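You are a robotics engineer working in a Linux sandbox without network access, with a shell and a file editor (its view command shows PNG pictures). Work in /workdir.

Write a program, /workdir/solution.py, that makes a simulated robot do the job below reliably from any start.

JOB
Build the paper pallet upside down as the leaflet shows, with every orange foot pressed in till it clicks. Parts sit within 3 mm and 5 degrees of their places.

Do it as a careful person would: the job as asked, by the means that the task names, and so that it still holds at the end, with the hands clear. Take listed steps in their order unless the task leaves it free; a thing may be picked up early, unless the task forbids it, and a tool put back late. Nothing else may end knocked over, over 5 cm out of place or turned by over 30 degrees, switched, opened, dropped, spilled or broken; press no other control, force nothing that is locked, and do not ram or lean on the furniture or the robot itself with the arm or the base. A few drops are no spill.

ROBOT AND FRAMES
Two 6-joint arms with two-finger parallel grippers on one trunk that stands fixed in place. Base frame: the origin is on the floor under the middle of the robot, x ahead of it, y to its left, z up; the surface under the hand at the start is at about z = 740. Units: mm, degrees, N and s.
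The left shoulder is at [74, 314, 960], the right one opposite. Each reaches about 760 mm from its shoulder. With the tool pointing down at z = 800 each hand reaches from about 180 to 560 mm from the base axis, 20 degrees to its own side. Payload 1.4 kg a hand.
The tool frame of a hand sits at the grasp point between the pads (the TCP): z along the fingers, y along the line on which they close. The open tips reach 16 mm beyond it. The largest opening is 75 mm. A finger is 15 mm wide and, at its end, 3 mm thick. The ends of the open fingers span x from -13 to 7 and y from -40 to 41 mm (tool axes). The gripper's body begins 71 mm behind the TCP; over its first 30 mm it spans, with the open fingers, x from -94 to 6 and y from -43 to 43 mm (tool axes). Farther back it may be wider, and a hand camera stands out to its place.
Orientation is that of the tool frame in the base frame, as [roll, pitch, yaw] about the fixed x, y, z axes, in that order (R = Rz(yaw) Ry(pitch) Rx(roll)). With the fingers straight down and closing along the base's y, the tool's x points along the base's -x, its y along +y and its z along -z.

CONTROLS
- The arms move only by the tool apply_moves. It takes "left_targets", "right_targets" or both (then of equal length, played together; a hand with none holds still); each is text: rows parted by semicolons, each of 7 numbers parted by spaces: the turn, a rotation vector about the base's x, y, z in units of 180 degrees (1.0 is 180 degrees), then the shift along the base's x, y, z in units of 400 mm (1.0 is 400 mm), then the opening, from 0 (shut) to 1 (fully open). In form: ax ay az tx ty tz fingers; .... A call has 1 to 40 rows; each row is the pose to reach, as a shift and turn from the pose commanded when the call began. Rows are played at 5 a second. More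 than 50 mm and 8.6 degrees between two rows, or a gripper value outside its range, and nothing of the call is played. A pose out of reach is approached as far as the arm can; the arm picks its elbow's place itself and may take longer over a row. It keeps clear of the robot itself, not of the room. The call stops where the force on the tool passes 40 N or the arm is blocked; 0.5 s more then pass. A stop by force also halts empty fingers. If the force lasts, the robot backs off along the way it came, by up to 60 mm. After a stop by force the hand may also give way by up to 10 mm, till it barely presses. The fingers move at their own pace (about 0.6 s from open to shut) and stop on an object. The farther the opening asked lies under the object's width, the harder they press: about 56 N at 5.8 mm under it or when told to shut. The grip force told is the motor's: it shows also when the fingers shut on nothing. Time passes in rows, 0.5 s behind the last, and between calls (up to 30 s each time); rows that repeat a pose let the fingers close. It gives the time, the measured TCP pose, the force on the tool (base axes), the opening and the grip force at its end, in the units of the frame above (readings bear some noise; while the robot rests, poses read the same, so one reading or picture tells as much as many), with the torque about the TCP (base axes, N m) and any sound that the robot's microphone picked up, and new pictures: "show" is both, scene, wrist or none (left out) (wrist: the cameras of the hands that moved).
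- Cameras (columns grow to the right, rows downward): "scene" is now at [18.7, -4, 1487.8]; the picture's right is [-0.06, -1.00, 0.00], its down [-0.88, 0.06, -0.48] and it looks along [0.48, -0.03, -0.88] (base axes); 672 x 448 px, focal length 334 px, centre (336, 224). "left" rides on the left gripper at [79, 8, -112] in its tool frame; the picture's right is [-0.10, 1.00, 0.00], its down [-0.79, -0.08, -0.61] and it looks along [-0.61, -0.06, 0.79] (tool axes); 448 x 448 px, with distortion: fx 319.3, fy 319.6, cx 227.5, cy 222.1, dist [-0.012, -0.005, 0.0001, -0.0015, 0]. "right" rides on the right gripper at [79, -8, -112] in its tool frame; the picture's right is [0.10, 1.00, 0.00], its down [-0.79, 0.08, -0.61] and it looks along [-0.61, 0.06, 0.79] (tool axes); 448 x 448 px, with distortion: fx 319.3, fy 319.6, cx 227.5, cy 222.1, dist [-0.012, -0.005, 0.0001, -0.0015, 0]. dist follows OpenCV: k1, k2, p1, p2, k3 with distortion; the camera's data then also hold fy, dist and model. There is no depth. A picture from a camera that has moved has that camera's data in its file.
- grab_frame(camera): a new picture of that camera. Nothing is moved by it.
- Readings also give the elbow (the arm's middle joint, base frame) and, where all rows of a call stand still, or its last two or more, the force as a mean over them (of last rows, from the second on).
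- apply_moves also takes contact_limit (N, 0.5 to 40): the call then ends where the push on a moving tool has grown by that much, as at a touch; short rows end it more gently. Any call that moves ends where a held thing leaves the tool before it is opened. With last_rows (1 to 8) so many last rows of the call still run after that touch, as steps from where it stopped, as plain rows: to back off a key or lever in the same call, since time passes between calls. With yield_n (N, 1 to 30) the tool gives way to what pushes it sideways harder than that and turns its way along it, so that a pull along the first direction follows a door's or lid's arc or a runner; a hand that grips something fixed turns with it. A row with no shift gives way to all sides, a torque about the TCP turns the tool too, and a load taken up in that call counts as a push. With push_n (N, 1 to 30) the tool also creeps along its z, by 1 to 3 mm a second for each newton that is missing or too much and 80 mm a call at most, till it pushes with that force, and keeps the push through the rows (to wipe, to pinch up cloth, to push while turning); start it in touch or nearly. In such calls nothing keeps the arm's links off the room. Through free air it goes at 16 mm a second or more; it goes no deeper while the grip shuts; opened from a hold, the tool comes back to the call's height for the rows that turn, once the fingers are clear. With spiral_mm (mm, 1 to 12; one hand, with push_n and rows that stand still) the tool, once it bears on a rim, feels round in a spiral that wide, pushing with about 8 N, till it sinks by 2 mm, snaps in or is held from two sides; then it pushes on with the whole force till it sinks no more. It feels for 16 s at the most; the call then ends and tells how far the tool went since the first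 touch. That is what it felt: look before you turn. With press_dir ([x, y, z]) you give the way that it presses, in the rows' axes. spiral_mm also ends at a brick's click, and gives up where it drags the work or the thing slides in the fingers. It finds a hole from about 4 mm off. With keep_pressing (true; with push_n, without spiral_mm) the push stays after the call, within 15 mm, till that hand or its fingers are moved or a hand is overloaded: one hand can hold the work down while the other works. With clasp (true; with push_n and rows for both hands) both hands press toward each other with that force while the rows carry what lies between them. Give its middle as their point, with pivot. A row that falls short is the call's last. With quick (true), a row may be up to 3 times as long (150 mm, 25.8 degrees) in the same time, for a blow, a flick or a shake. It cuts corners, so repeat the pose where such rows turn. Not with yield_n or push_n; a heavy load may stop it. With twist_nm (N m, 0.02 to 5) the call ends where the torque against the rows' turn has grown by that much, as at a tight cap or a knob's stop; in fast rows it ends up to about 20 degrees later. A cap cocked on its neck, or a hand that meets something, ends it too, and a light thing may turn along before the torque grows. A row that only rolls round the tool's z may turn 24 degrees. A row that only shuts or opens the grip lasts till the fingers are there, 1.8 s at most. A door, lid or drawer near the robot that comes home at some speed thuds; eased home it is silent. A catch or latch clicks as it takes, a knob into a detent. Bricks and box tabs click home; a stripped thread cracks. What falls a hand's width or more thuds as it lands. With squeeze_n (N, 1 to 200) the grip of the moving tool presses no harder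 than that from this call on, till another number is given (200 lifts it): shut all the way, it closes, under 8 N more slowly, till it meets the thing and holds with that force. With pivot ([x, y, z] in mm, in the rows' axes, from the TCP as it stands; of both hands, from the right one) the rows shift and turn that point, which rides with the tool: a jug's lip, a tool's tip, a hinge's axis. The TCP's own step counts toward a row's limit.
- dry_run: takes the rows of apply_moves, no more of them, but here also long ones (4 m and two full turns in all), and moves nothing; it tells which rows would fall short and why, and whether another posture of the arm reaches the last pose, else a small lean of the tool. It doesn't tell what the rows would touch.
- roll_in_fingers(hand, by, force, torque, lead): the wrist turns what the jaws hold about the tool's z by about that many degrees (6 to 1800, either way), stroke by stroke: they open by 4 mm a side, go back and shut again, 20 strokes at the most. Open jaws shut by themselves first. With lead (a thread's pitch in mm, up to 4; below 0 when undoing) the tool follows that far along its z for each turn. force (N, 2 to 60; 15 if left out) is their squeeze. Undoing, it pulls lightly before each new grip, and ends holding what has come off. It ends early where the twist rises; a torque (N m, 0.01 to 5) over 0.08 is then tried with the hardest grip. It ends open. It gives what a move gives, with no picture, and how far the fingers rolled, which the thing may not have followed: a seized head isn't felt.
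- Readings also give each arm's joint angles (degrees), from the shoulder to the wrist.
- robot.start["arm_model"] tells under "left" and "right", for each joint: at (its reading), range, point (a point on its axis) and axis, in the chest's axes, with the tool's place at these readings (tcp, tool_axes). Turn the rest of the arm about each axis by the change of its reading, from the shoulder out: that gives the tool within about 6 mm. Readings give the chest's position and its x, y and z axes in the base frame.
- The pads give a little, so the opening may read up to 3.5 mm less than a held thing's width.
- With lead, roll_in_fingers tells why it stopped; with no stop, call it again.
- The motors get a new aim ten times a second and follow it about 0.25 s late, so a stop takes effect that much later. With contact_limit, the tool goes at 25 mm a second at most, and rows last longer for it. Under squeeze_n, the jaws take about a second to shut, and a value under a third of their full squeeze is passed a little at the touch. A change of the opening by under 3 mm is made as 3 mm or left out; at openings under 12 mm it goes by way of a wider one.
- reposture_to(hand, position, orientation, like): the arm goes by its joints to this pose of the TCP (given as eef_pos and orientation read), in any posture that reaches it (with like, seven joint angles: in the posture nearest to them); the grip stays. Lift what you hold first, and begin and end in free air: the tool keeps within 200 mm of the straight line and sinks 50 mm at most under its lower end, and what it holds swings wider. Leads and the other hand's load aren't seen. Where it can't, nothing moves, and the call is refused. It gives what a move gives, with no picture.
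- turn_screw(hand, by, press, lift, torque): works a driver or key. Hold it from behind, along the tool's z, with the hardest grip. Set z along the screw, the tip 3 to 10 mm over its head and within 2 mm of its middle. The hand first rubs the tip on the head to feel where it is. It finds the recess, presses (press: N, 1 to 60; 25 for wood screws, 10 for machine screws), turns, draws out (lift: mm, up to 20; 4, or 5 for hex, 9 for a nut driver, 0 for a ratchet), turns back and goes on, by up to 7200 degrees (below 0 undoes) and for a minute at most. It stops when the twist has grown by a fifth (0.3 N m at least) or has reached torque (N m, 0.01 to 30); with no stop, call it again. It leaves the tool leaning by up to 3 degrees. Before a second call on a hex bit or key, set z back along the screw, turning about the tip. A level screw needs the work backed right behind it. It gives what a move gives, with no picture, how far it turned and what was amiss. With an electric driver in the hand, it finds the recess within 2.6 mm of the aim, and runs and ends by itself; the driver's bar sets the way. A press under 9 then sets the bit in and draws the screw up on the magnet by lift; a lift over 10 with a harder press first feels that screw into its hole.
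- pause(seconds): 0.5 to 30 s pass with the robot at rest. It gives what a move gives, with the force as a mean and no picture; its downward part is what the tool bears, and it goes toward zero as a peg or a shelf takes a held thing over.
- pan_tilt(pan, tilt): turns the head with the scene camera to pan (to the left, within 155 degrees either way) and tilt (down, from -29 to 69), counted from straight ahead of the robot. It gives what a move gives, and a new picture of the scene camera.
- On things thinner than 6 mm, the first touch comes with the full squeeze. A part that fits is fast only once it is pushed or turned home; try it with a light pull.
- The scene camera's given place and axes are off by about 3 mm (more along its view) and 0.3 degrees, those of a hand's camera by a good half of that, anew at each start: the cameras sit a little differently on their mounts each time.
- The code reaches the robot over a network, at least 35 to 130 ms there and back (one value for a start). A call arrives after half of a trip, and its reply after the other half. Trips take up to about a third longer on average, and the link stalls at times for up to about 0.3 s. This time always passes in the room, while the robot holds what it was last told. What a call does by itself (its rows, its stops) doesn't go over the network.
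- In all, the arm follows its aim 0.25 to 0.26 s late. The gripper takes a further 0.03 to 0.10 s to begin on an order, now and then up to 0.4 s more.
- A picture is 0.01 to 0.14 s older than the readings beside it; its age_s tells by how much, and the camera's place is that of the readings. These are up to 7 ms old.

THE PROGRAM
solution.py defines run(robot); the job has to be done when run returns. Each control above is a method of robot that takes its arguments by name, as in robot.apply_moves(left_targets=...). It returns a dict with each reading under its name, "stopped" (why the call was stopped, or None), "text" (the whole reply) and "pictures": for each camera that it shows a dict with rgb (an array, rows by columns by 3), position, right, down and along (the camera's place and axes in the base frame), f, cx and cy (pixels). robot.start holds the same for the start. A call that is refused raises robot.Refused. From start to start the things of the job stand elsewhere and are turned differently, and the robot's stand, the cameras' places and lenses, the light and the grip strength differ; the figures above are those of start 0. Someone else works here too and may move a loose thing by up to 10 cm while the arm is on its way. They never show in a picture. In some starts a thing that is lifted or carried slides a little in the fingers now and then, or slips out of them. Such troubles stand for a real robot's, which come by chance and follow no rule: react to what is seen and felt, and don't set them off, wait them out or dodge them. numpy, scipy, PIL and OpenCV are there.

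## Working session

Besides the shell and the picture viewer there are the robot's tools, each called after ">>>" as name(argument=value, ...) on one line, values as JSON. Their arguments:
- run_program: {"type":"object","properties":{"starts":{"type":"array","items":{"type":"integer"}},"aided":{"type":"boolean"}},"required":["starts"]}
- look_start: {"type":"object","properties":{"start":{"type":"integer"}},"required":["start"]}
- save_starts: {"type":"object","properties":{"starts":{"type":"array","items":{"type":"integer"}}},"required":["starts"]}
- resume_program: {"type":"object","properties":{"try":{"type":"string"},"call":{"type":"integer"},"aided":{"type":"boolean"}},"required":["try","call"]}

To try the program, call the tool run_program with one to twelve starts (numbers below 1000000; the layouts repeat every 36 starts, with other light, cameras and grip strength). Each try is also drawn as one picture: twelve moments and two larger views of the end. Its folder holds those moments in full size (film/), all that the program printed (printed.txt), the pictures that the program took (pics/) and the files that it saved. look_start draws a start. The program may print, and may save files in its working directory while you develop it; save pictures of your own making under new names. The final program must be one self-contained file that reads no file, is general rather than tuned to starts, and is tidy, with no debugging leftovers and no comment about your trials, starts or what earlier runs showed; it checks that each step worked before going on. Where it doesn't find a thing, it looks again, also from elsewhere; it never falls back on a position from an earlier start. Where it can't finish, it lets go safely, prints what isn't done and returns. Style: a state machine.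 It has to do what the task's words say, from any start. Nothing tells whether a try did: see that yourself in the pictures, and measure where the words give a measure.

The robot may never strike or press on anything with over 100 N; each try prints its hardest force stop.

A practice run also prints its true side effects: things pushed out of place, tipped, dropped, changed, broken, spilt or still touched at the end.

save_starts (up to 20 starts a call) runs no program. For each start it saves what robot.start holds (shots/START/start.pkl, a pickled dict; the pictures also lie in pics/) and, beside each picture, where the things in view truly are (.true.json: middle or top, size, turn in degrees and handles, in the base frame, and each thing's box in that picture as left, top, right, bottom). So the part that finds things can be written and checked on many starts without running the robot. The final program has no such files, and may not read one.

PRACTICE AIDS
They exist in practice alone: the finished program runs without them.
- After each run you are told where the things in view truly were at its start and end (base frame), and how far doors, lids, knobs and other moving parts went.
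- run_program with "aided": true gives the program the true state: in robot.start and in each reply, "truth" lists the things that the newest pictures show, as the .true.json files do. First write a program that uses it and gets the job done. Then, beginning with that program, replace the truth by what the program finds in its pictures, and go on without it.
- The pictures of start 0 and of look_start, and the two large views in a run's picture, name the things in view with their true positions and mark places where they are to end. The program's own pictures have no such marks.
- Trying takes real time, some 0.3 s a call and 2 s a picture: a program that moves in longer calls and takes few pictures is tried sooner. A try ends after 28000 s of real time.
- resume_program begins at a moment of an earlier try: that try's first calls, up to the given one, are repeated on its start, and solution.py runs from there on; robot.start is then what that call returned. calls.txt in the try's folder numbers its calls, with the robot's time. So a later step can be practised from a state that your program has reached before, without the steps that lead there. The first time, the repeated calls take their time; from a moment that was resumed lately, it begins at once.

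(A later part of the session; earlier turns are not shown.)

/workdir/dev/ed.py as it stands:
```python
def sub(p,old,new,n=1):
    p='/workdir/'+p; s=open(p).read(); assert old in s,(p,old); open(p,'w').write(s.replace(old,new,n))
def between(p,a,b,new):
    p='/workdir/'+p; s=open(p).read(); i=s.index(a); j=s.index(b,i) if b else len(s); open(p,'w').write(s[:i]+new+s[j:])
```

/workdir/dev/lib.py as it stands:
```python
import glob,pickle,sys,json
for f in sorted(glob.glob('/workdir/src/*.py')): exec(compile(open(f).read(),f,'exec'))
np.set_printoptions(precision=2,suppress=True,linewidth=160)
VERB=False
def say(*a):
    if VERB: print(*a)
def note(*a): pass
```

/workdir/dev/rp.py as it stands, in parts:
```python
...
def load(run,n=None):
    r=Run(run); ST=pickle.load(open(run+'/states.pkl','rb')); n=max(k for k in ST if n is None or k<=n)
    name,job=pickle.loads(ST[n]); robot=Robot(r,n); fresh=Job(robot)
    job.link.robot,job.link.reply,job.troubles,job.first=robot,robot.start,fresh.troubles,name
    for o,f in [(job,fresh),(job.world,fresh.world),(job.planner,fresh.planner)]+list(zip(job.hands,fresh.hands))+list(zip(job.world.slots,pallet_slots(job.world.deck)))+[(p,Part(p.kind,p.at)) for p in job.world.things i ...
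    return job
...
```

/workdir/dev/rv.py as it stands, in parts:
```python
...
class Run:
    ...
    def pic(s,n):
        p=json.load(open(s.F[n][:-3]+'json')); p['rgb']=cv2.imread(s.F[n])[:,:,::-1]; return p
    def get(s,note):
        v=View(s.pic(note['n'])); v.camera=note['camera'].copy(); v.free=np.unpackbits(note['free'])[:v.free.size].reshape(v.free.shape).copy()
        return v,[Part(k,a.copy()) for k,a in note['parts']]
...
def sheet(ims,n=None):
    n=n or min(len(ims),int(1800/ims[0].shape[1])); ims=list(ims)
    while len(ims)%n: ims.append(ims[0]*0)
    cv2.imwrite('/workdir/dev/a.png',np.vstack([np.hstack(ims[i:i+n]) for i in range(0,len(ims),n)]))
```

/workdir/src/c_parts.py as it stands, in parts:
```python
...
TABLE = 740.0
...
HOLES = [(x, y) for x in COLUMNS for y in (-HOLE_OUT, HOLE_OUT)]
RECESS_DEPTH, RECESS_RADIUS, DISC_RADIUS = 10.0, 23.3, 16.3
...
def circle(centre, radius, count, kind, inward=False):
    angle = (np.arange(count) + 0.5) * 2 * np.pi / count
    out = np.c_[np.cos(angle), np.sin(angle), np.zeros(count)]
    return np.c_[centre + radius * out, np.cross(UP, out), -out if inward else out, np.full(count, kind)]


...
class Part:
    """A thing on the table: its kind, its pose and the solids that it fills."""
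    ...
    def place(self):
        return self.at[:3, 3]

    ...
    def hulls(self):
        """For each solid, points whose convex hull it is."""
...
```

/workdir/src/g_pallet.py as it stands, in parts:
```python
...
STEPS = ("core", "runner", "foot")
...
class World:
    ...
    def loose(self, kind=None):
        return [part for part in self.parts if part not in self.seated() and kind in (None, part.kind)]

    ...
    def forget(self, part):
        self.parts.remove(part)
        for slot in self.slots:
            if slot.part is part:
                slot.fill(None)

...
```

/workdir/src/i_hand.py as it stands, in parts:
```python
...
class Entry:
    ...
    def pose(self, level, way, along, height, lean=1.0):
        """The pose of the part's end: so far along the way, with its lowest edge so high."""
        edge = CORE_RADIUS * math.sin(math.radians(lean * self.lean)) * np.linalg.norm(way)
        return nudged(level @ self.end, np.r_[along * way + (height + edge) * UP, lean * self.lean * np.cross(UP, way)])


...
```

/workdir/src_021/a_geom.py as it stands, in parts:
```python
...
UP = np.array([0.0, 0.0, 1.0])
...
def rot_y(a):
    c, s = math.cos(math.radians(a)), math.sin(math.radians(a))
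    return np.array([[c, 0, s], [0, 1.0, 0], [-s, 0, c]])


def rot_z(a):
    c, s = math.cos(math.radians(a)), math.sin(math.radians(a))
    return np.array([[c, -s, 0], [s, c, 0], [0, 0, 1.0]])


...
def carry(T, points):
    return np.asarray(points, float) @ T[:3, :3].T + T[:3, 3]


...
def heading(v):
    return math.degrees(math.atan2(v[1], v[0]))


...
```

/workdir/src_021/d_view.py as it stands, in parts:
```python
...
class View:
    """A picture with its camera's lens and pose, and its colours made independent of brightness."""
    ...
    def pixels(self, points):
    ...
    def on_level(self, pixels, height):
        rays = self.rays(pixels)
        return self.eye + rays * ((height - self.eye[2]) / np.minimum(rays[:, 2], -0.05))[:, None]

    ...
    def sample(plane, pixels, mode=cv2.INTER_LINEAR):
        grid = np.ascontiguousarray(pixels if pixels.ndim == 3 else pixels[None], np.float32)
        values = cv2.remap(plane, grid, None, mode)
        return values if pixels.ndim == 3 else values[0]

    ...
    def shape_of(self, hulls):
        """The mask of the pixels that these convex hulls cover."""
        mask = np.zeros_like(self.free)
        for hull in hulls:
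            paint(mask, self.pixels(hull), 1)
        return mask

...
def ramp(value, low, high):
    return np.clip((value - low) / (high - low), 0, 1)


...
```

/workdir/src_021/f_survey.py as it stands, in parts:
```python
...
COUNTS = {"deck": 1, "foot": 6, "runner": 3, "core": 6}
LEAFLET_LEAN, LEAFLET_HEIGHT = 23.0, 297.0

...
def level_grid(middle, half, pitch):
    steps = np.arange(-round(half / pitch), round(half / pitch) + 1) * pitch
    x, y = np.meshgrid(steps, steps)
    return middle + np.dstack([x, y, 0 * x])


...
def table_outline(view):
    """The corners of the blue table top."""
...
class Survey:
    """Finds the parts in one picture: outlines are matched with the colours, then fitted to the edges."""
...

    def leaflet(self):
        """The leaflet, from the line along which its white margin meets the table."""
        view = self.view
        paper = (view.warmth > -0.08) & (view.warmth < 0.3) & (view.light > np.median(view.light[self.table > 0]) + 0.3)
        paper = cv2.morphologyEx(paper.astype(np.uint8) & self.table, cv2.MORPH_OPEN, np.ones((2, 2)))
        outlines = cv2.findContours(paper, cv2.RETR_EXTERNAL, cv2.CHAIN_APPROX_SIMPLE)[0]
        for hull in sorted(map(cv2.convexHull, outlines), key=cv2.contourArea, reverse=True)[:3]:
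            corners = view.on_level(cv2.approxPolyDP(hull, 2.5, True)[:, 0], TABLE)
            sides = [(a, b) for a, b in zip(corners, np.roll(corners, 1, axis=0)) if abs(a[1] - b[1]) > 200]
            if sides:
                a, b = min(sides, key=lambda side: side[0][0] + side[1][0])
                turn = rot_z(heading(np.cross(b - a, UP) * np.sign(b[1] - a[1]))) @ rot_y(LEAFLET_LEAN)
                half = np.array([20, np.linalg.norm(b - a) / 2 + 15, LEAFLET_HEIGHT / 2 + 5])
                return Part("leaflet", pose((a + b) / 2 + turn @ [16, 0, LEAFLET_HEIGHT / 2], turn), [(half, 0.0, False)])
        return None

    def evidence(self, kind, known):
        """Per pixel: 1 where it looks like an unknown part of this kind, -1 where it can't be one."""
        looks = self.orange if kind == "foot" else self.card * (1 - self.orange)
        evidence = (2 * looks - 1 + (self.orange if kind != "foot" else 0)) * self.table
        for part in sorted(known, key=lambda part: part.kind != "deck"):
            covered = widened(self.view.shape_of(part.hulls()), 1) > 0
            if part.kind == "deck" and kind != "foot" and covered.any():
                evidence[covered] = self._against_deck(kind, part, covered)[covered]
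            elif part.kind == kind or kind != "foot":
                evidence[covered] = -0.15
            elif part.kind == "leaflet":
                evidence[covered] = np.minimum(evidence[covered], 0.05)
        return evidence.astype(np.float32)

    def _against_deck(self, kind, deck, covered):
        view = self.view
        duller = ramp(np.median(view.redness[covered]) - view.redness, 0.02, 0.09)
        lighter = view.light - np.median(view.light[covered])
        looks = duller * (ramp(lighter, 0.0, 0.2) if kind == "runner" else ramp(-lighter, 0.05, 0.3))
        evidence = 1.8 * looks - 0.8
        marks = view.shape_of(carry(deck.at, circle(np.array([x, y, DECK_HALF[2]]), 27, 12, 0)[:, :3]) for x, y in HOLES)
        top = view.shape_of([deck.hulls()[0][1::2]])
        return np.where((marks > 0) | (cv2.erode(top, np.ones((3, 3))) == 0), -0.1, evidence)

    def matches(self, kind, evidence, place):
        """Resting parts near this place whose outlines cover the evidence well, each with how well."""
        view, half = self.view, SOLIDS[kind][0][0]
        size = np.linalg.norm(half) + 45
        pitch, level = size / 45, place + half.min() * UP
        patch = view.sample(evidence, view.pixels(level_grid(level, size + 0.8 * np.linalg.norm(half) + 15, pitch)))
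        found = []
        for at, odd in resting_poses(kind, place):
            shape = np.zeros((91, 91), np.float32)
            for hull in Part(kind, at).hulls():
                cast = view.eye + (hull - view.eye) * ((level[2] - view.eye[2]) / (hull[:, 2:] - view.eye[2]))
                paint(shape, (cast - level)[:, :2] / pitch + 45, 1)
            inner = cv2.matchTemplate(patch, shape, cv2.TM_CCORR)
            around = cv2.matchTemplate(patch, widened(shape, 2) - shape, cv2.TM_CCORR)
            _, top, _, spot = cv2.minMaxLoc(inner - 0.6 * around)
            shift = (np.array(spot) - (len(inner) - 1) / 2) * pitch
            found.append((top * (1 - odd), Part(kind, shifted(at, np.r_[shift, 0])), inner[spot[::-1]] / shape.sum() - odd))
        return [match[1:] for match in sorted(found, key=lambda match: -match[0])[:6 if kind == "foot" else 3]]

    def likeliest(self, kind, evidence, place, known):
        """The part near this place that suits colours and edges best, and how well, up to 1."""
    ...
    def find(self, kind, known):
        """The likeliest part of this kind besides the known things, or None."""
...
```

```bash
cd /workdir && cat > /tmp/a.py <<'EOF'
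exec(open('/workdir/dev/rp.py').read())
job=load('runs/024_start3',169); w=job.world; r=job.link.robot.r
print([(p.kind,p.place) for p in w.loose('core')], w.leaflet.place, w.leaflet.solids)
ph=w.loose('core')[0]; w.forget(ph)
v=View(r.pic(169)); v.camera=v.camera@w.scene_error; s=Survey(v,w.outline)
e=s.evidence('core',w.things)
im=np.clip(v.rgb[:,:,::-1]*1.3,0,255).astype(np.uint8)
for p in (w.leaflet,ph):
    cv2.polylines(im,[cv2.convexHull(v.pixels(p.hulls()[0]).round().astype(np.int32))],True,(0,255,0))
ev=cv2.cvtColor(np.clip(128+127*e,0,255).astype(np.uint8),cv2.COLOR_GRAY2BGR)
rd=cv2.cvtColor(np.clip((v.redness-0.2)*800,0,255).astype(np.uint8),cv2.COLOR_GRAY2BGR)
cv2.imwrite('dev/a.png',cv2.resize(np.hstack([x[50:310,190:420] for x in (im,ev,rd)]),None,fx=2.5,fy=2.5,interpolation=cv2.INTER_CUBIC))
p,q=s.likeliest('core',e,np.array([540,-9,760.]),w.things); print(p.place,p.axis,q)
for p,c in s.matches('core',e,np.array([540,-9,760.])): print(p.place,p.axis,c)
EOF
python /tmp/a.py
```

```text
[('core', array([720.29, 207.17, 770.  ]))] [756.71  19.35 870.44] [(array([ 20.  , 156.67, 153.5 ]), 0.0, False)]Traceback (most recent call last):
  File "/tmp/a.py", line 13, in <module>
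    p,q=s.likeliest('core',e,np.array([540,-9,760.]),w.things); print(p.place,p.axis,q)
                                                                      ^^^^^^^
AttributeError: 'NoneType' object has no attribute 'place'
```

View /workdir/dev/a.png

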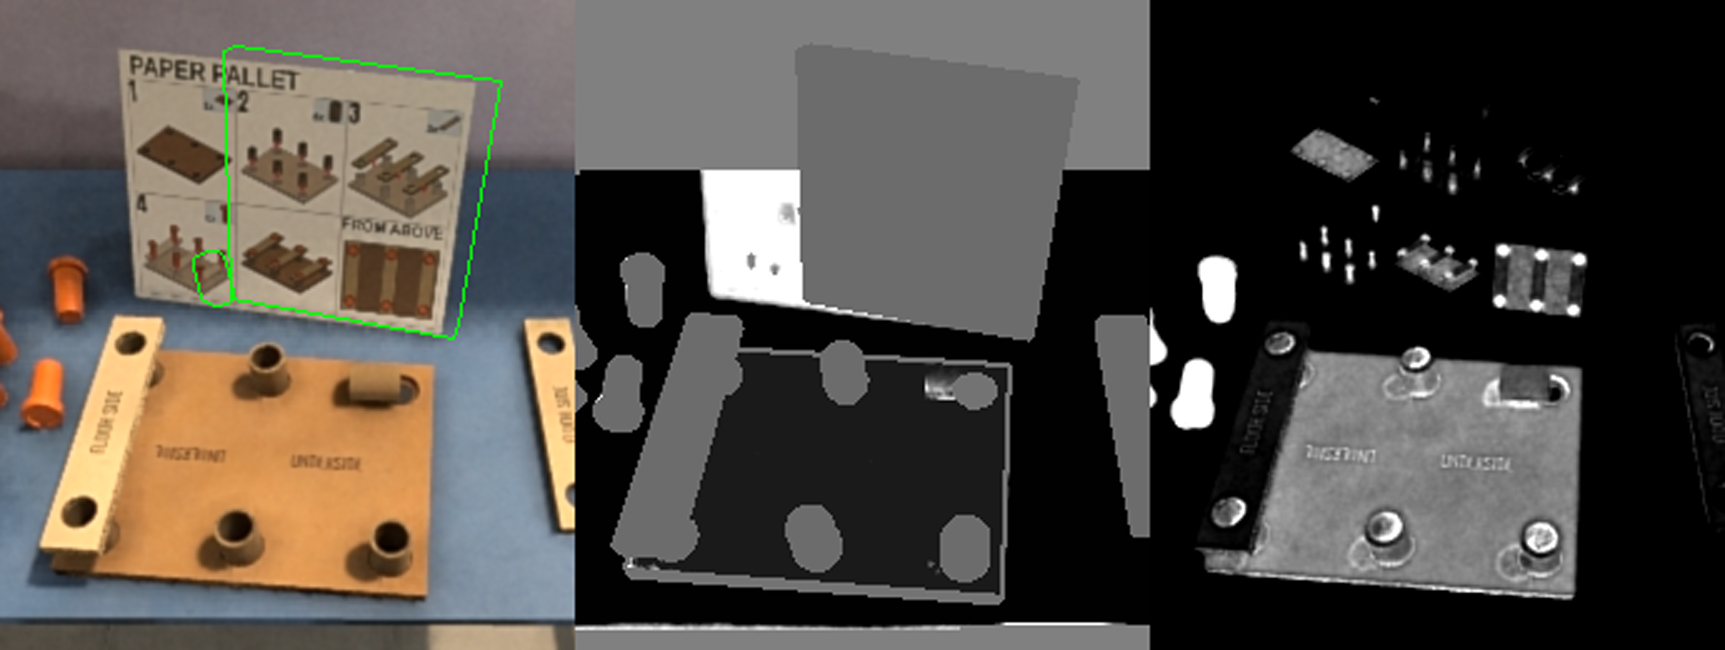

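```bash
cd /workdir && ls shots | wc -l; ls shots/3 shots/3/pics; python -c "
import json;t=json.load(open('shots/3/pics/000_scene.true.json'));print([x for x in (t if isinstance(t,list) else t['things']) if 'pallet ' not in x['name'] or 'box' in x['name'] or 'leaf' in x['name']])"; cat dev/s2.py | head -40
```

```text
36
shots/3:
pics
start.pkl

shots/3/pics:
000_left.json
000_left.png
000_left.true.json
000_right.json
000_right.png
000_right.true.json
000_scene.json
000_scene.png
000_scene.true.json
[]
exec(open('/workdir/dev/lib.py').read())
D=pickle.load(open('data/scenes.pkl','rb')); ims=[]
for s in (0,7,23,32,33,13):
    v=View(D[s]['pic']); c=(slice(90,310),slice(110,410))
    a=D[s]['pic']['rgb'][:,:,::-1][c]; f=lambda x,lo,hi: cv2.applyColorMap((ramp(x,lo,hi)*255).astype(np.uint8),cv2.COLORMAP_TURBO)
    ims.append(np.vstack([a,f(v.redness[c],0,1),f(v.warmth[c],-.5,1.5),f(v.rgb[c][...,0]/(v.rgb[c].sum(2)+10),.2,.7)]))
cv2.imwrite('dev/a.png',np.hstack(ims))
R=[]
for s in range(36):
    v=View(D[s]['pic']); row=[]
    for k in ('deck','runner','core','foot'):
        px=v.pixels(np.array([t['centre'] for t in D[s]['truth'] if t['name'][7:]==k])+([[0,0,0]] if k!='deck' else [[30,0,0],[-40,50,0],[60,-50,0]]))
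        row+=[np.median(v.sample(v.redness,px)),np.median(v.sample(v.warmth,px))]
    m=v.warmth[100:300,150:500]; row+=[np.median(v.redness[100:300,150:500][m<-.05]),np.median(m[m<-.05])]
    R.append(row)
R=np.array(R); print('deck runner core foot table (redness,warmth)'); print(R.min(0),np.median(R,0),R.max(0),sep='\n')
```

```bash
cd /workdir && cat > dev/s3.py <<'EOF'
exec(open('/workdir/dev/rv.py').read())
D=pickle.load(open('data/scenes.pkl','rb')); pics=[(str(s),D[s]['pic']) for s in sorted(D)]
for run in sorted(glob.glob('runs/02[14]_*')): pics.append((run[5:],Run(run).pic(4)))
print(len(pics)); out=[]; ims=[]
for name,p in pics:
    v=View(p); o=table_outline(v); l=Survey(v,o).leaflet()
    out.append('%s:%s'%(name,'None' if l is None else '%.0f'%(2*l.solids[0][0][1]-30)))
    im=np.ascontiguousarray(np.clip(v.rgb[:,:,::-1]*1.2,0,255).astype(np.uint8))
    if l: cv2.polylines(im,[cv2.convexHull(v.pixels(l.hulls()[0]).round().astype(np.int32))],True,(0,255,0))
    ims.append(cv2.resize(im[30:230,150:470],None,fx=.55,fy=.55,interpolation=cv2.INTER_AREA))
print(' '.join(out)); sheet(ims,10)
EOF
python dev/s3.py
```

```text
56
0:385 1:427 2:420 3:415 4:422 5:421 6:422 7:408 8:421 9:425 10:418 11:418 12:420 13:423 14:424 15:422 16:425 17:417 18:417 19:423 20:425 21:420 22:423 23:414 24:418 25:419 26:421 27:417 28:423 29:425 30:421 31:420 32:426 33:421 34:424 35:419 021_start0:420 021_start1:422 021_start12:423 021_start14:419 021_start18:415 021_start2:427 021_start8:417 021_start9:None 024_start10:425 024_start11:420 024_start13:421 024_start16:422 024_start17:422 024_start19:419 024_start20:418 024_start21:419 024_start22:424 024_start3:283 024_start5:422 024_start7:422
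```

View /workdir/dev/a.png

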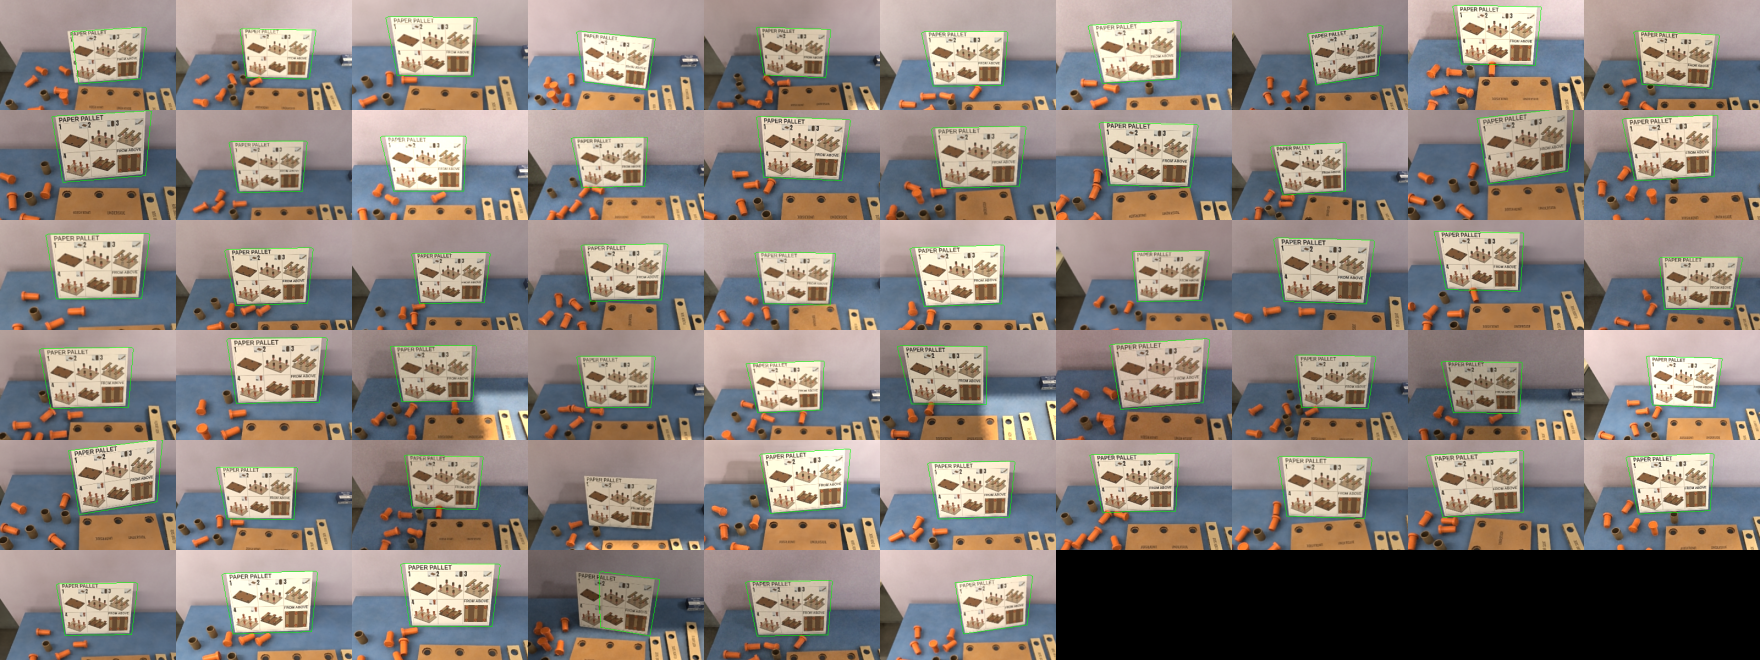

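```bash
cd /workdir && cat dev/ed.py && cp -r src src_024 && python - <<'EOF'
exec(open('dev/ed.py').read())
between('src/f_survey.py','    def leaflet(self):','    def evidence(','''    def paper_edges(self, lightness):
        """The long near edges of the patches of white that are this much lighter than the table."""
        view = self.view
        paper = (view.warmth > -0.08) & (view.warmth < 0.36) & (view.light > np.median(view.light[self.table > 0]) + lightness)
        paper = cv2.morphologyEx(paper.astype(np.uint8) & self.table, cv2.MORPH_OPEN, np.ones((2, 2)))
        outlines = cv2.findContours(paper, cv2.RETR_EXTERNAL, cv2.CHAIN_APPROX_SIMPLE)[0]
        for hull in sorted(map(cv2.convexHull, outlines), key=cv2.contourArea, reverse=True)[:3]:
            corners = view.on_level(cv2.approxPolyDP(hull, 2.5, True)[:, 0], TABLE)
            sides = [(a, b) for a, b in zip(corners, np.roll(corners, 1, axis=0)) if abs(a[1] - b[1]) > 200]
            if sides and cv2.contourArea(hull) > 1500:
                yield min(sides, key=lambda side: side[0][0] + side[1][0])

    def leaflet(self):
        """The leaflet, from the line along which its white margin meets the table; or None."""
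        edges = [(abs(np.linalg.norm(b - a) - LEAFLET_WIDTH) - 20 * lightness, a, b)
                 for lightness in (0.5, 0.3, 0.1, -0.1, -0.3) for a, b in self.paper_edges(lightness)]
        if not edges:
            return None
        _, a, b = min(edges, key=lambda edge: edge[0])
        turn = rot_z(heading(np.cross(b - a, UP) * np.sign(b[1] - a[1]))) @ rot_y(LEAFLET_LEAN)
        half = np.array([20, LEAFLET_WIDTH / 2 + 15, LEAFLET_HEIGHT / 2 + 5])
        return Part("leaflet", pose((a + b) / 2 + turn @ [16, 0, LEAFLET_HEIGHT / 2], turn), [(half, 0.0, False)])

''')
sub('src/f_survey.py','LEAFLET_LEAN, LEAFLET_HEIGHT = 23.0, 297.0','LEAFLET_LEAN, LEAFLET_WIDTH, LEAFLET_HEIGHT = 23.0, 420.0, 297.0')
EOF
sed -i "s/out.append('%s:%s'.*/out.append(name+':'+'|'.join(','.join('%.0f'%np.linalg.norm(b-a) for a,b in Survey(v,o).paper_edges(k)) for k in (.5,.3,.1,-.1,-.3)))/" dev/s3.py; python dev/s3.py
```

```text
def sub(p,old,new,n=1):
    p='/workdir/'+p; s=open(p).read(); assert old in s,(p,old); open(p,'w').write(s.replace(old,new,n))
def between(p,a,b,new):
    p='/workdir/'+p; s=open(p).read(); i=s.index(a); j=s.index(b,i) if b else len(s); open(p,'w').write(s[:i]+new+s[j:])
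56
0:345|385|425|420|420 1:395|427|431|430|434 2:421|420|424|409|411 3:413|415|415|419|419 4:421|422|392|326|426 5:423|421|421|414|414 6:284|422|421|421|414 7:261|408|413|402|402 8:272|421|421|416|416 9:418|425|425|422|396 10:|418|418|418|418 11:286|418|417|417|417 12:417|420|415|419|419 13:279|423|406|421|420 14:|424|424|421|421 15:419|422|422|421|421 16:|425|424|424|424 17:422|417|420|415|419 18:|417|421|390|390 19:424|423|422|422|235 20:419|425|421|418|418 21:420|420|419|419|423 22:413|423|419|418|418 23:419|414|422|421|424 24:236|418|421|422|429 25:419|419,285|422,301|422,310|422,319 26:412|421|421|421|421 27:276|417|425|399|399 28:421|423|427|422|422 29:426|425|424|424|424 30:422|421|421|417|421 31:238|420|420|411|407 32:277|426|422|421|425 33:412|421|420|415|403 34:421|424|419|406|324 35:|419|419|419|415 021_start0:394|420|422|422|387 021_start1:247|422|421|420|420 021_start12:|423|428|426|426 021_start14:224|419|419|419|400 021_start18:346|415|418|358|395 021_start2:280|427|426|422|417 021_start8:423|417|425|425|393 021_start9:||424|423,431|423,631 024_start10:425|425|420|420|420 024_start11:400|420|420|416|416 024_start13:289|420|420|424|421 024_start16:216|422|422|421|421 024_start17:264|422|421|421|421 024_start19:420|419|422|419|219 024_start20:422|418|426|426|426 024_start21:423|419|422|422|422 024_start22:412|424|424|421|421 024_start3:|283|421|425|424 024_start5:423|422|423|426,350|426,549 024_start7:252|422|422|417|417
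```

View /workdir/dev/a.png

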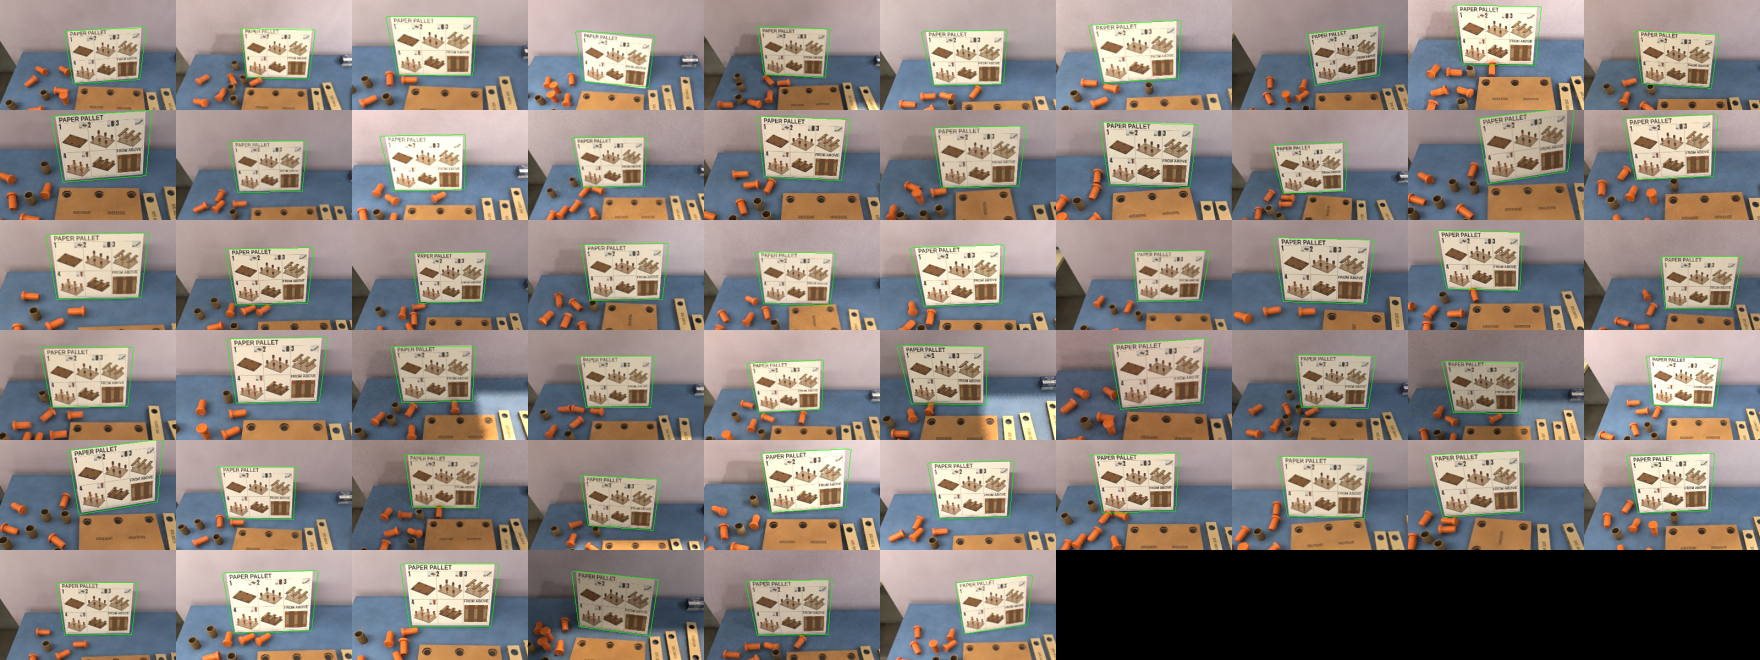

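```bash
cd /workdir && python - <<'EOF'
exec(open('dev/ed.py').read())
sub('src/f_survey.py','''        edges = [(abs(np.linalg.norm(b - a) - LEAFLET_WIDTH) - 20 * lightness, a, b)
                 for lightness in (0.5, 0.3, 0.1, -0.1, -0.3) for a, b in self.paper_edges(lightness)]''','''        edges = [(abs(np.linalg.norm(b - a) - LEAFLET_WIDTH) + 20 * (rank - lightness), a, b)
                 for lightness in (0.3, 0.1, -0.1, -0.3) for rank, (a, b) in enumerate(self.paper_edges(lightness))]''')
between('src/f_survey.py','    def _against_deck(','    def matches(','''    def _against_deck(self, kind, deck, covered):
        """On the deck, runners show as duller and lighter card, and cores as duller card."""
        view = self.view
        duller = ramp(np.median(view.redness[covered]) - view.redness, 0.02, 0.07)
        lighter = view.light - np.median(view.light[covered])
        looks = duller * (ramp(lighter, 0.0, 0.2) if kind == "runner" else ramp(-lighter, -0.25, -0.1))
        floors = view.shape_of(carry(deck.at, circle(np.array([x, y, 0]), DISC_RADIUS + 3, 12, 0)[:, :3]) for x, y in HOLES)
        top = view.shape_of([deck.hulls()[0][1::2]])
        return np.where((floors > 0) | (cv2.erode(top, np.ones((3, 3))) == 0), -0.1, 1.8 * looks - 0.8)

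''')
EOF
cat > /tmp/a.py <<'EOF'
exec(open('/workdir/dev/rp.py').read())
job=load('runs/024_start3',169); w=job.world; r=job.link.robot.r
ph=w.loose('core')[0]; w.forget(ph)
v=View(r.pic(169)); v.camera=v.camera@w.scene_error; s=Survey(v,w.outline); w.leaflet=s.leaflet()
e=s.evidence('core',w.things)
p=s.find('core',w.things); print(p and (p.place,p.axis),s.last)
ims=[e]
# false finds with nothing missing
for run in sorted(glob.glob('runs/024_*')):
  out=[]
  for n in (60,130,200,330,480):
    job=load(run,n); w=job.world; r=job.link.robot.r; k=max(k for k in r.F if k<=job.link.robot.n and r.C[k-1][1].get('camera')=='scene')
    v=View(r.pic(k)); v.camera=v.camera@w.scene_error; s=Survey(v,w.outline); w.leaflet=s.leaflet()
    for kind in STEPS:
        p=s.find(kind,w.things)
        if p: out.append((k,kind,p.place.round().tolist(),round(s.last,2)))
    if n==60: ims.append(s.evidence('core',w.things))
  print(run,out)
sheet([np.clip(128+127*e[130:380,150:500],0,255).astype(np.uint8) for e in ims],5)
EOF
python /tmp/a.py
```

```text
(array([542.66,  -9.48, 782.  ]), array([0.06, 1.  , 0.  ])) 0.6626436398166123
runs/024_start10 [(145, 'core', [802.0, 312.0, 770.0], np.float64(0.87)), (145, 'core', [802.0, 312.0, 770.0], np.float64(0.87)), (145, 'core', [802.0, 312.0, 770.0], np.float64(0.87))]
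runs/024_start11 []
runs/024_start13 []
runs/024_start16 []
runs/024_start17 []
runs/024_start19 []
runs/024_start20 []
runs/024_start21 [(58, 'foot', [508.0, -741.0, 761.0], np.float64(0.51)), (119, 'foot', [508.0, -741.0, 761.0], np.float64(0.51)), (190, 'core', [481.0, 93.0, 782.0], np.float64(0.72)), (190, 'foot', [507.0, -741.0, 761.0], np.float64(0.5)), (323, 'foot', [507.0, -741.0, 761.0], np.float64(0.5)), (464, 'foot', [507.0, -741.0, 761.0], np.float64(0.5))]
runs/024_start22 []
runs/024_start3 [(198, 'core', [543.0, -9.0, 782.0], np.float64(0.68)), (244, 'core', [543.0, -9.0, 782.0], np.float64(0.69)), (244, 'core', [543.0, -9.0, 782.0], np.float64(0.69))]
runs/024_start5 [(192, 'foot', [510.0, -737.0, 761.0], np.float64(0.5)), (320, 'foot', [510.0, -737.0, 761.0], np.float64(0.51))]
runs/024_start7 []
```

View /workdir/dev/a.png

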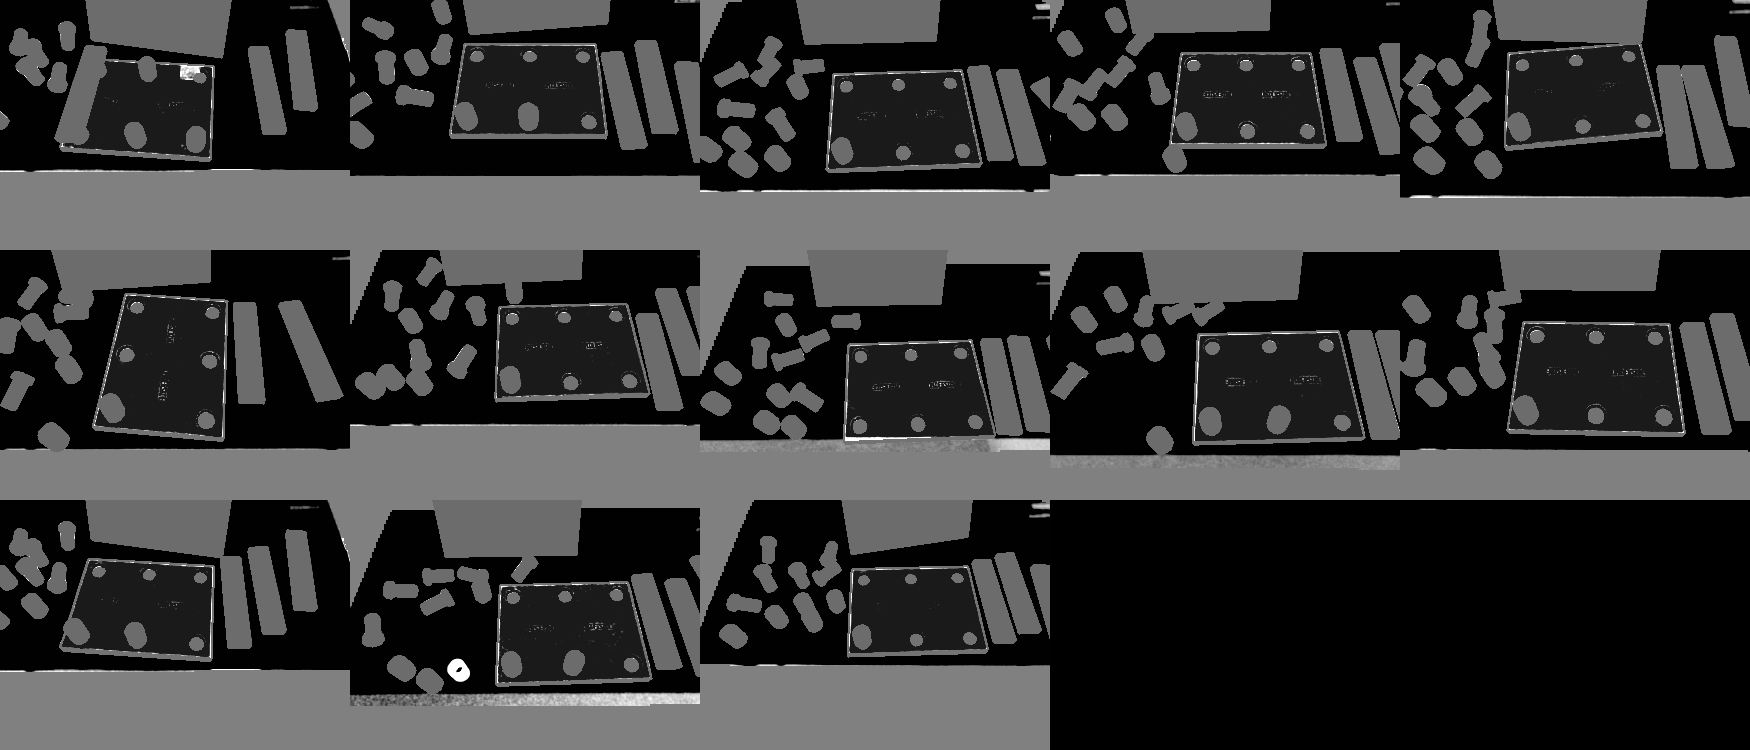

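```bash
cd /workdir && grep -E "world|lost|found core|PLAN|TROUBLE" runs/024_start5/log.txt | head -32 | cut -c1-170| sed 's/  */ /g'; cat > /tmp/a.py <<'EOF'
exec(open('/workdir/dev/rp.py').read())
job=load('runs/024_start5',60); w=job.world; r=job.link.robot.r; k=job.link.robot.n
v=View(r.pic(k)); v.camera=v.camera@w.scene_error; s=Survey(v,w.outline); e=s.evidence('core',w.things)
print(k,[(t['centre'],t['tilt']) for t in r.C[k-1][2]['truth'] if 'core' in t['name']],[p.place.round() for p in w.parts if p.kind=='core'])
im=r.pic(k)['rgb'][:,:,::-1]
j=load('runs/024_start21',58); r2=j.link.robot.r; v2=View(r2.pic(58)); x,y=v2.pixels(np.array([508,-741,761.])).astype(int)
a=cv2.resize(np.ascontiguousarray(im[240:340,190:330]),None,fx=5,fy=5,interpolation=cv2.INTER_CUBIC)
b=cv2.resize(np.ascontiguousarray(r2.pic(58)['rgb'][y-50:y+50,min(x,600)-70:min(x,600)+70,::-1]),None,fx=5,fy=5,interpolation=cv2.INTER_CUBIC)
cv2.imwrite('dev/a.png',np.hstack([a,b]))
EOF
python /tmp/a.py
```

```text
4 found core [208.9 270.5 770. ] [0. 0. 1.] 0.87
4 found core [241.2 349.8 770. ] [0. 0. 1.] 0.86
4 found core [382.5 199.6 770. ] [0. 0. 1.] 0.78
4 found core [307. 294.2 770. ] [0. 0. 1.] 0.78
4 found core [480.2 166.6 770. ] [0. 0. 1.] 0.76
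4 world [363.0, -90.0, 750.0] -88.0 [-0.3 -1.9] missing [1, 0, 0] bad []
18 PLAN core left [307. 294.2 770. ] -> [247. 64.1 780. ] slot a16 l0 s0 k0 0.1
39 world [363.0, -90.0, 750.0] -88.0 [-0.7 -1.4] missing [1, 0, 0] bad []
39 PLAN core left [382.7 198.9 770. ] -> [252.4 -95.3 780. ] slot a16 l-8 s0 k0 0.1
60 world [363.0, -90.0, 750.0] -88.0 [-0.4 -1.2] missing [1, 0, 0] bad []
60 PLAN core left [479.4 167.1 770. ] -> [467.1 72.4 780. ] slot a16 l-16 s0 k0 0.2
81 world [363.0, -90.0, 750.0] -88.0 [-0.2 -1.3] missing [1, 0, 0] bad []
81 PLAN core left [241.2 349.8 770. ] -> [472.7 -87.4 780. ] slot a16 l-24 s0 k0 0.7
102 world [363.0, -90.0, 750.0] -88.0 [-0.4 -0.6] missing [1, 0, 0] bad []
102 PLAN core right [209.2 271. 770. ] -> [ 258.3 -254.4 780. ] slot a16 l32 s0 k0 1.9
123 world [363.0, -90.0, 750.0] -88.0 [-0.9 -0.7] missing [1, 0, 0] bad []
127 found core [234.9 207.7 770. ] [0. 0. 1.] 0.87
129 PLAN core right [234.9 207.7 770. ] -> [ 476.7 -247. 780. ] slot a16 l-16 s0 k0 0.6
150 world [363.0, -90.0, 750.0] -88.0 [-0.5 -1.9] missing [0, 0, 0] bad []
150 PLAN runner right [ 381.9 -450. 748. ] -> [356.8 68. 812. ] slot a-45 l-18 s0 k0 1.9
171 world [363.0, -90.0, 750.0] -88.0 [-1.1 -1.7] missing [0, 0, 0] bad []
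171 PLAN runner right [ 400.3 -348.8 748. ] -> [361.9 -91.7 812. ] slot a-60 l0 s0 k0 1.8
192 world [363.0, -90.0, 750.0] -88.0 [-1.3 -2. ] missing [0, 0, 0] bad []
192 PLAN runner right [ 482. -576.7 748. ] -> [ 367.2 -251.9 812. ] slot a-45 l-18 s0 k0 1.8
201 TROUBLE the right arm stopped: stopped in row 6 (right hand): the held thing left the tool; the commanded pose is now the measured one
204 world [363.0, -90.0, 750.0] -88.0 [-1.3 -2. ] missing [0, 0, 0] bad []
204 PLAN runner right [ 481.1 -582.5 748. ] -> [ 367.2 -251.9 812. ] slot a-60 l0 s0 k0 2.2
231 world [363.0, -90.0, 750.0] -88.0 [-1.7 -1.8] missing [0, 0, 0] bad []
231 PLAN foot left [487.5 416.7 761. ] -> [471.2 -87.9 829. ] slot a35 l-54 s0 k0 3.0
241 TROUBLE the fingers missed a foot
244 lost foot [484.3 415.6 761. ] [76.] [0.]
244 world [363.0, -90.0, 750.0] -88.0 [-1.7 -1.8] missing [0, 0, 0] bad []
60 [([249.0, 67.0, 780.0], 0), ([211.0, 273.0, 770.0], 0), ([481.0, 168.0, 770.0], 0), ([237.0, 203.0, 770.0], 0), ([253.0, -94.0, 780.0], 0), ([243.0, 352.0, 770.0], 0)] [array([209., 270., 770.]), array([241., 350., 770.]), array([253., -96., 780.]), array([248.,  65., 780.]), array([479., 167., 770.])]
```

View /workdir/dev/a.png

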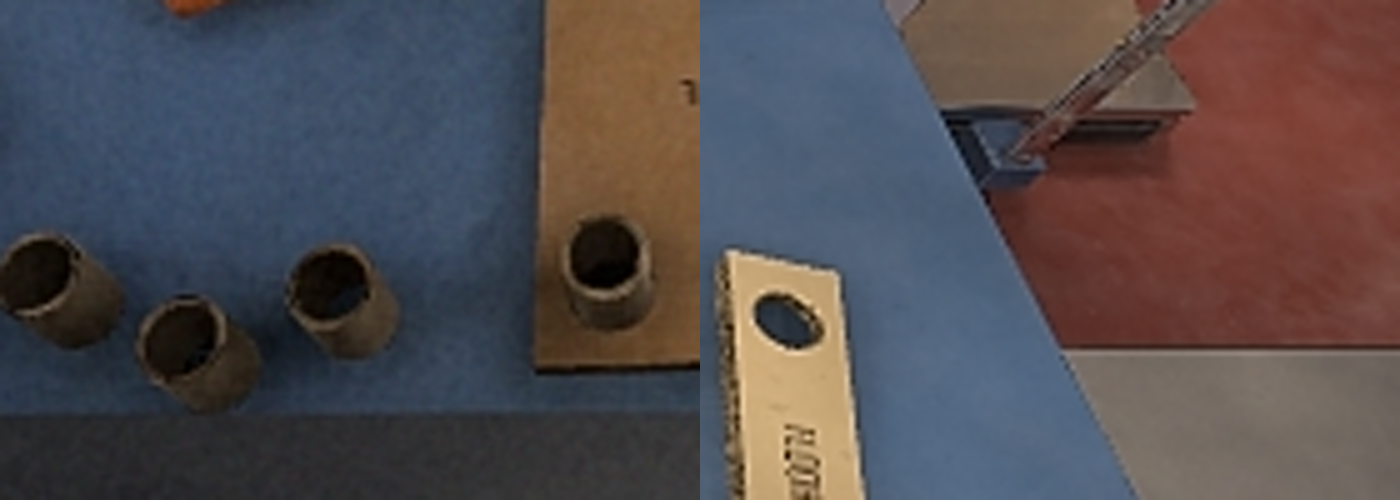

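```bash
cd /workdir && cat > dev/s4.py <<'EOF'
exec(open('/workdir/dev/rv.py').read())
def table_outline2(view):
    """The corners of the table top: the rectangle that holds the most of its blue and the least of other colours."""
    blue = np.where(view.warmth < -0.17, 1, np.where(view.warmth < -0.05, 0, -0.5)).astype(np.float32) * view.free
    grid = level_grid(np.zeros(3), 1000, 10)[:, 45:156]
    best = (1500, None)
    for yaw in np.arange(-12, 12.1, 1):
        points = grid @ rot_z(yaw).T + [600, 0, TABLE]
        score = view.sample(blue, view.pixels(points)) - 0.01
        rows = slice(None)
        for _ in range(3):
            columns = best_run(score[rows].sum(axis=0))
            rows = best_run(score[:, columns].sum(axis=1))
        if score[rows, columns].sum() > best[0]:
            best = (score[rows, columns].sum(), points[rows, columns][[0, 0, -1, -1], [0, -1, -1, 0]])
    return best[1]
def best_run(values):
    """The slice of the values with the greatest sum."""
    sums = np.r_[0, np.cumsum(values)]
    end = (sums - np.minimum.accumulate(sums)).argmax()
    return slice(sums[:end + 1].argmin(), end)
D=pickle.load(open('data/scenes.pkl','rb')); pics=[(str(s),D[s]['pic']) for s in sorted(D)]
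for run in sorted(glob.glob('runs/02[14]_*')): pics.append((run[5:],Run(run).pic(4)))
ims=[];out=[]
for name,p in pics:
    v=View(p); o=table_outline(v); o2=table_outline2(v)
    out.append('%s:%.0fx%.0f n%.0f y%.0f a%.0f'%(name[-7:],np.linalg.norm(o2[1]-o2[0]),np.linalg.norm(o2[3]-o2[0]),o2[[0,3],0].mean(),o2[:,1].mean(),heading(o2[1]-o2[0])))
    im=np.ascontiguousarray(np.clip(v.rgb[:,:,::-1]*1.2,0,255).astype(np.uint8))
    cv2.polylines(im,[v.pixels(o).round().astype(np.int32)],True,(0,0,255),2); cv2.polylines(im,[v.pixels(o2).round().astype(np.int32)],True,(0,255,0),2)
    ims.append(cv2.resize(im[70:400],None,fx=.33,fy=.33,interpolation=cv2.INTER_AREA))
print('; '.join(out)); sheet(ims,8)
EOF
python dev/s4.py
```

```text
0:720x1290 n270 y-35 a0; 1:730x1310 n260 y25 a-1; 2:710x1290 n260 y65 a0; 3:700x1280 n260 y120 a0; 4:710x1290 n270 y-35 a0; 5:680x1290 n200 y-75 a0; 6:720x1290 n210 y-25 a0; 7:710x1280 n260 y-80 a0; 8:720x1290 n310 y-25 a0; 9:690x1290 n200 y-35 a0; 10:710x1280 n260 y20 a0; 11:710x1290 n210 y-25 a0; 12:710x1290 n210 y75 a0; 13:720x1290 n260 y-25 a0; 14:720x1290 n260 y-75 a0; 15:720x1290 n210 y-45 a0; 16:730x1310 n210 y25 a0; 17:710x1290 n210 y15 a0; 18:710x1290 n310 y-85 a0; 19:720x1290 n260 y-85 a0; 20:680x1290 n200 y-85 a0; 21:680x1290 n191 y-76 a1; 22:710x1300 n220 y-30 a0; 23:700x1280 n210 y-20 a0; 24:720x1290 n210 y-25 a0; 25:680x1290 n190 y25 a0; 26:710x1290 n210 y-125 a0; 27:690x1290 n190 y-35 a0; 28:730x1300 n260 y20 a0; 29:720x1300 n210 y-80 a0; 30:710x1290 n210 y-25 a0; 31:710x1290 n210 y-25 a0; 32:720x1300 n261 y-30 a1; 33:710x1290 n260 y25 a0; 34:710x1290 n210 y25 a0; 35:700x1280 n260 y120 a0; _start0:720x1290 n260 y-25 a1; _start1:710x1290 n260 y15 a0; start12:720x1290 n210 y75 a0; start14:710x1280 n260 y-80 a0; start18:720x1290 n310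 y-75 a0; _start2:720x1300 n260 y70 a0; _start8:730x1290 n310 y-26 a-1; _start9:370x1300 n501 y-29 a1; start10:720x1300 n260 y20 a0; start11:710x1280 n210 y-30 a0; start13:720x1290 n260 y-25 a0; start16:710x1280 n220 y20 a0; start17:710x1290 n220 y25 a0; start19:710x1290 n260 y-75 a0; start20:680x1290 n200 y-75 a0; start21:680x1290 n190 y-85 a0; start22:710x1300 n220 y-30 a0; _start3:710x1290 n270 y115 a0; _start5:690x1300 n191 y-81 a1; _start7:720x1290 n260 y-75 a0
```

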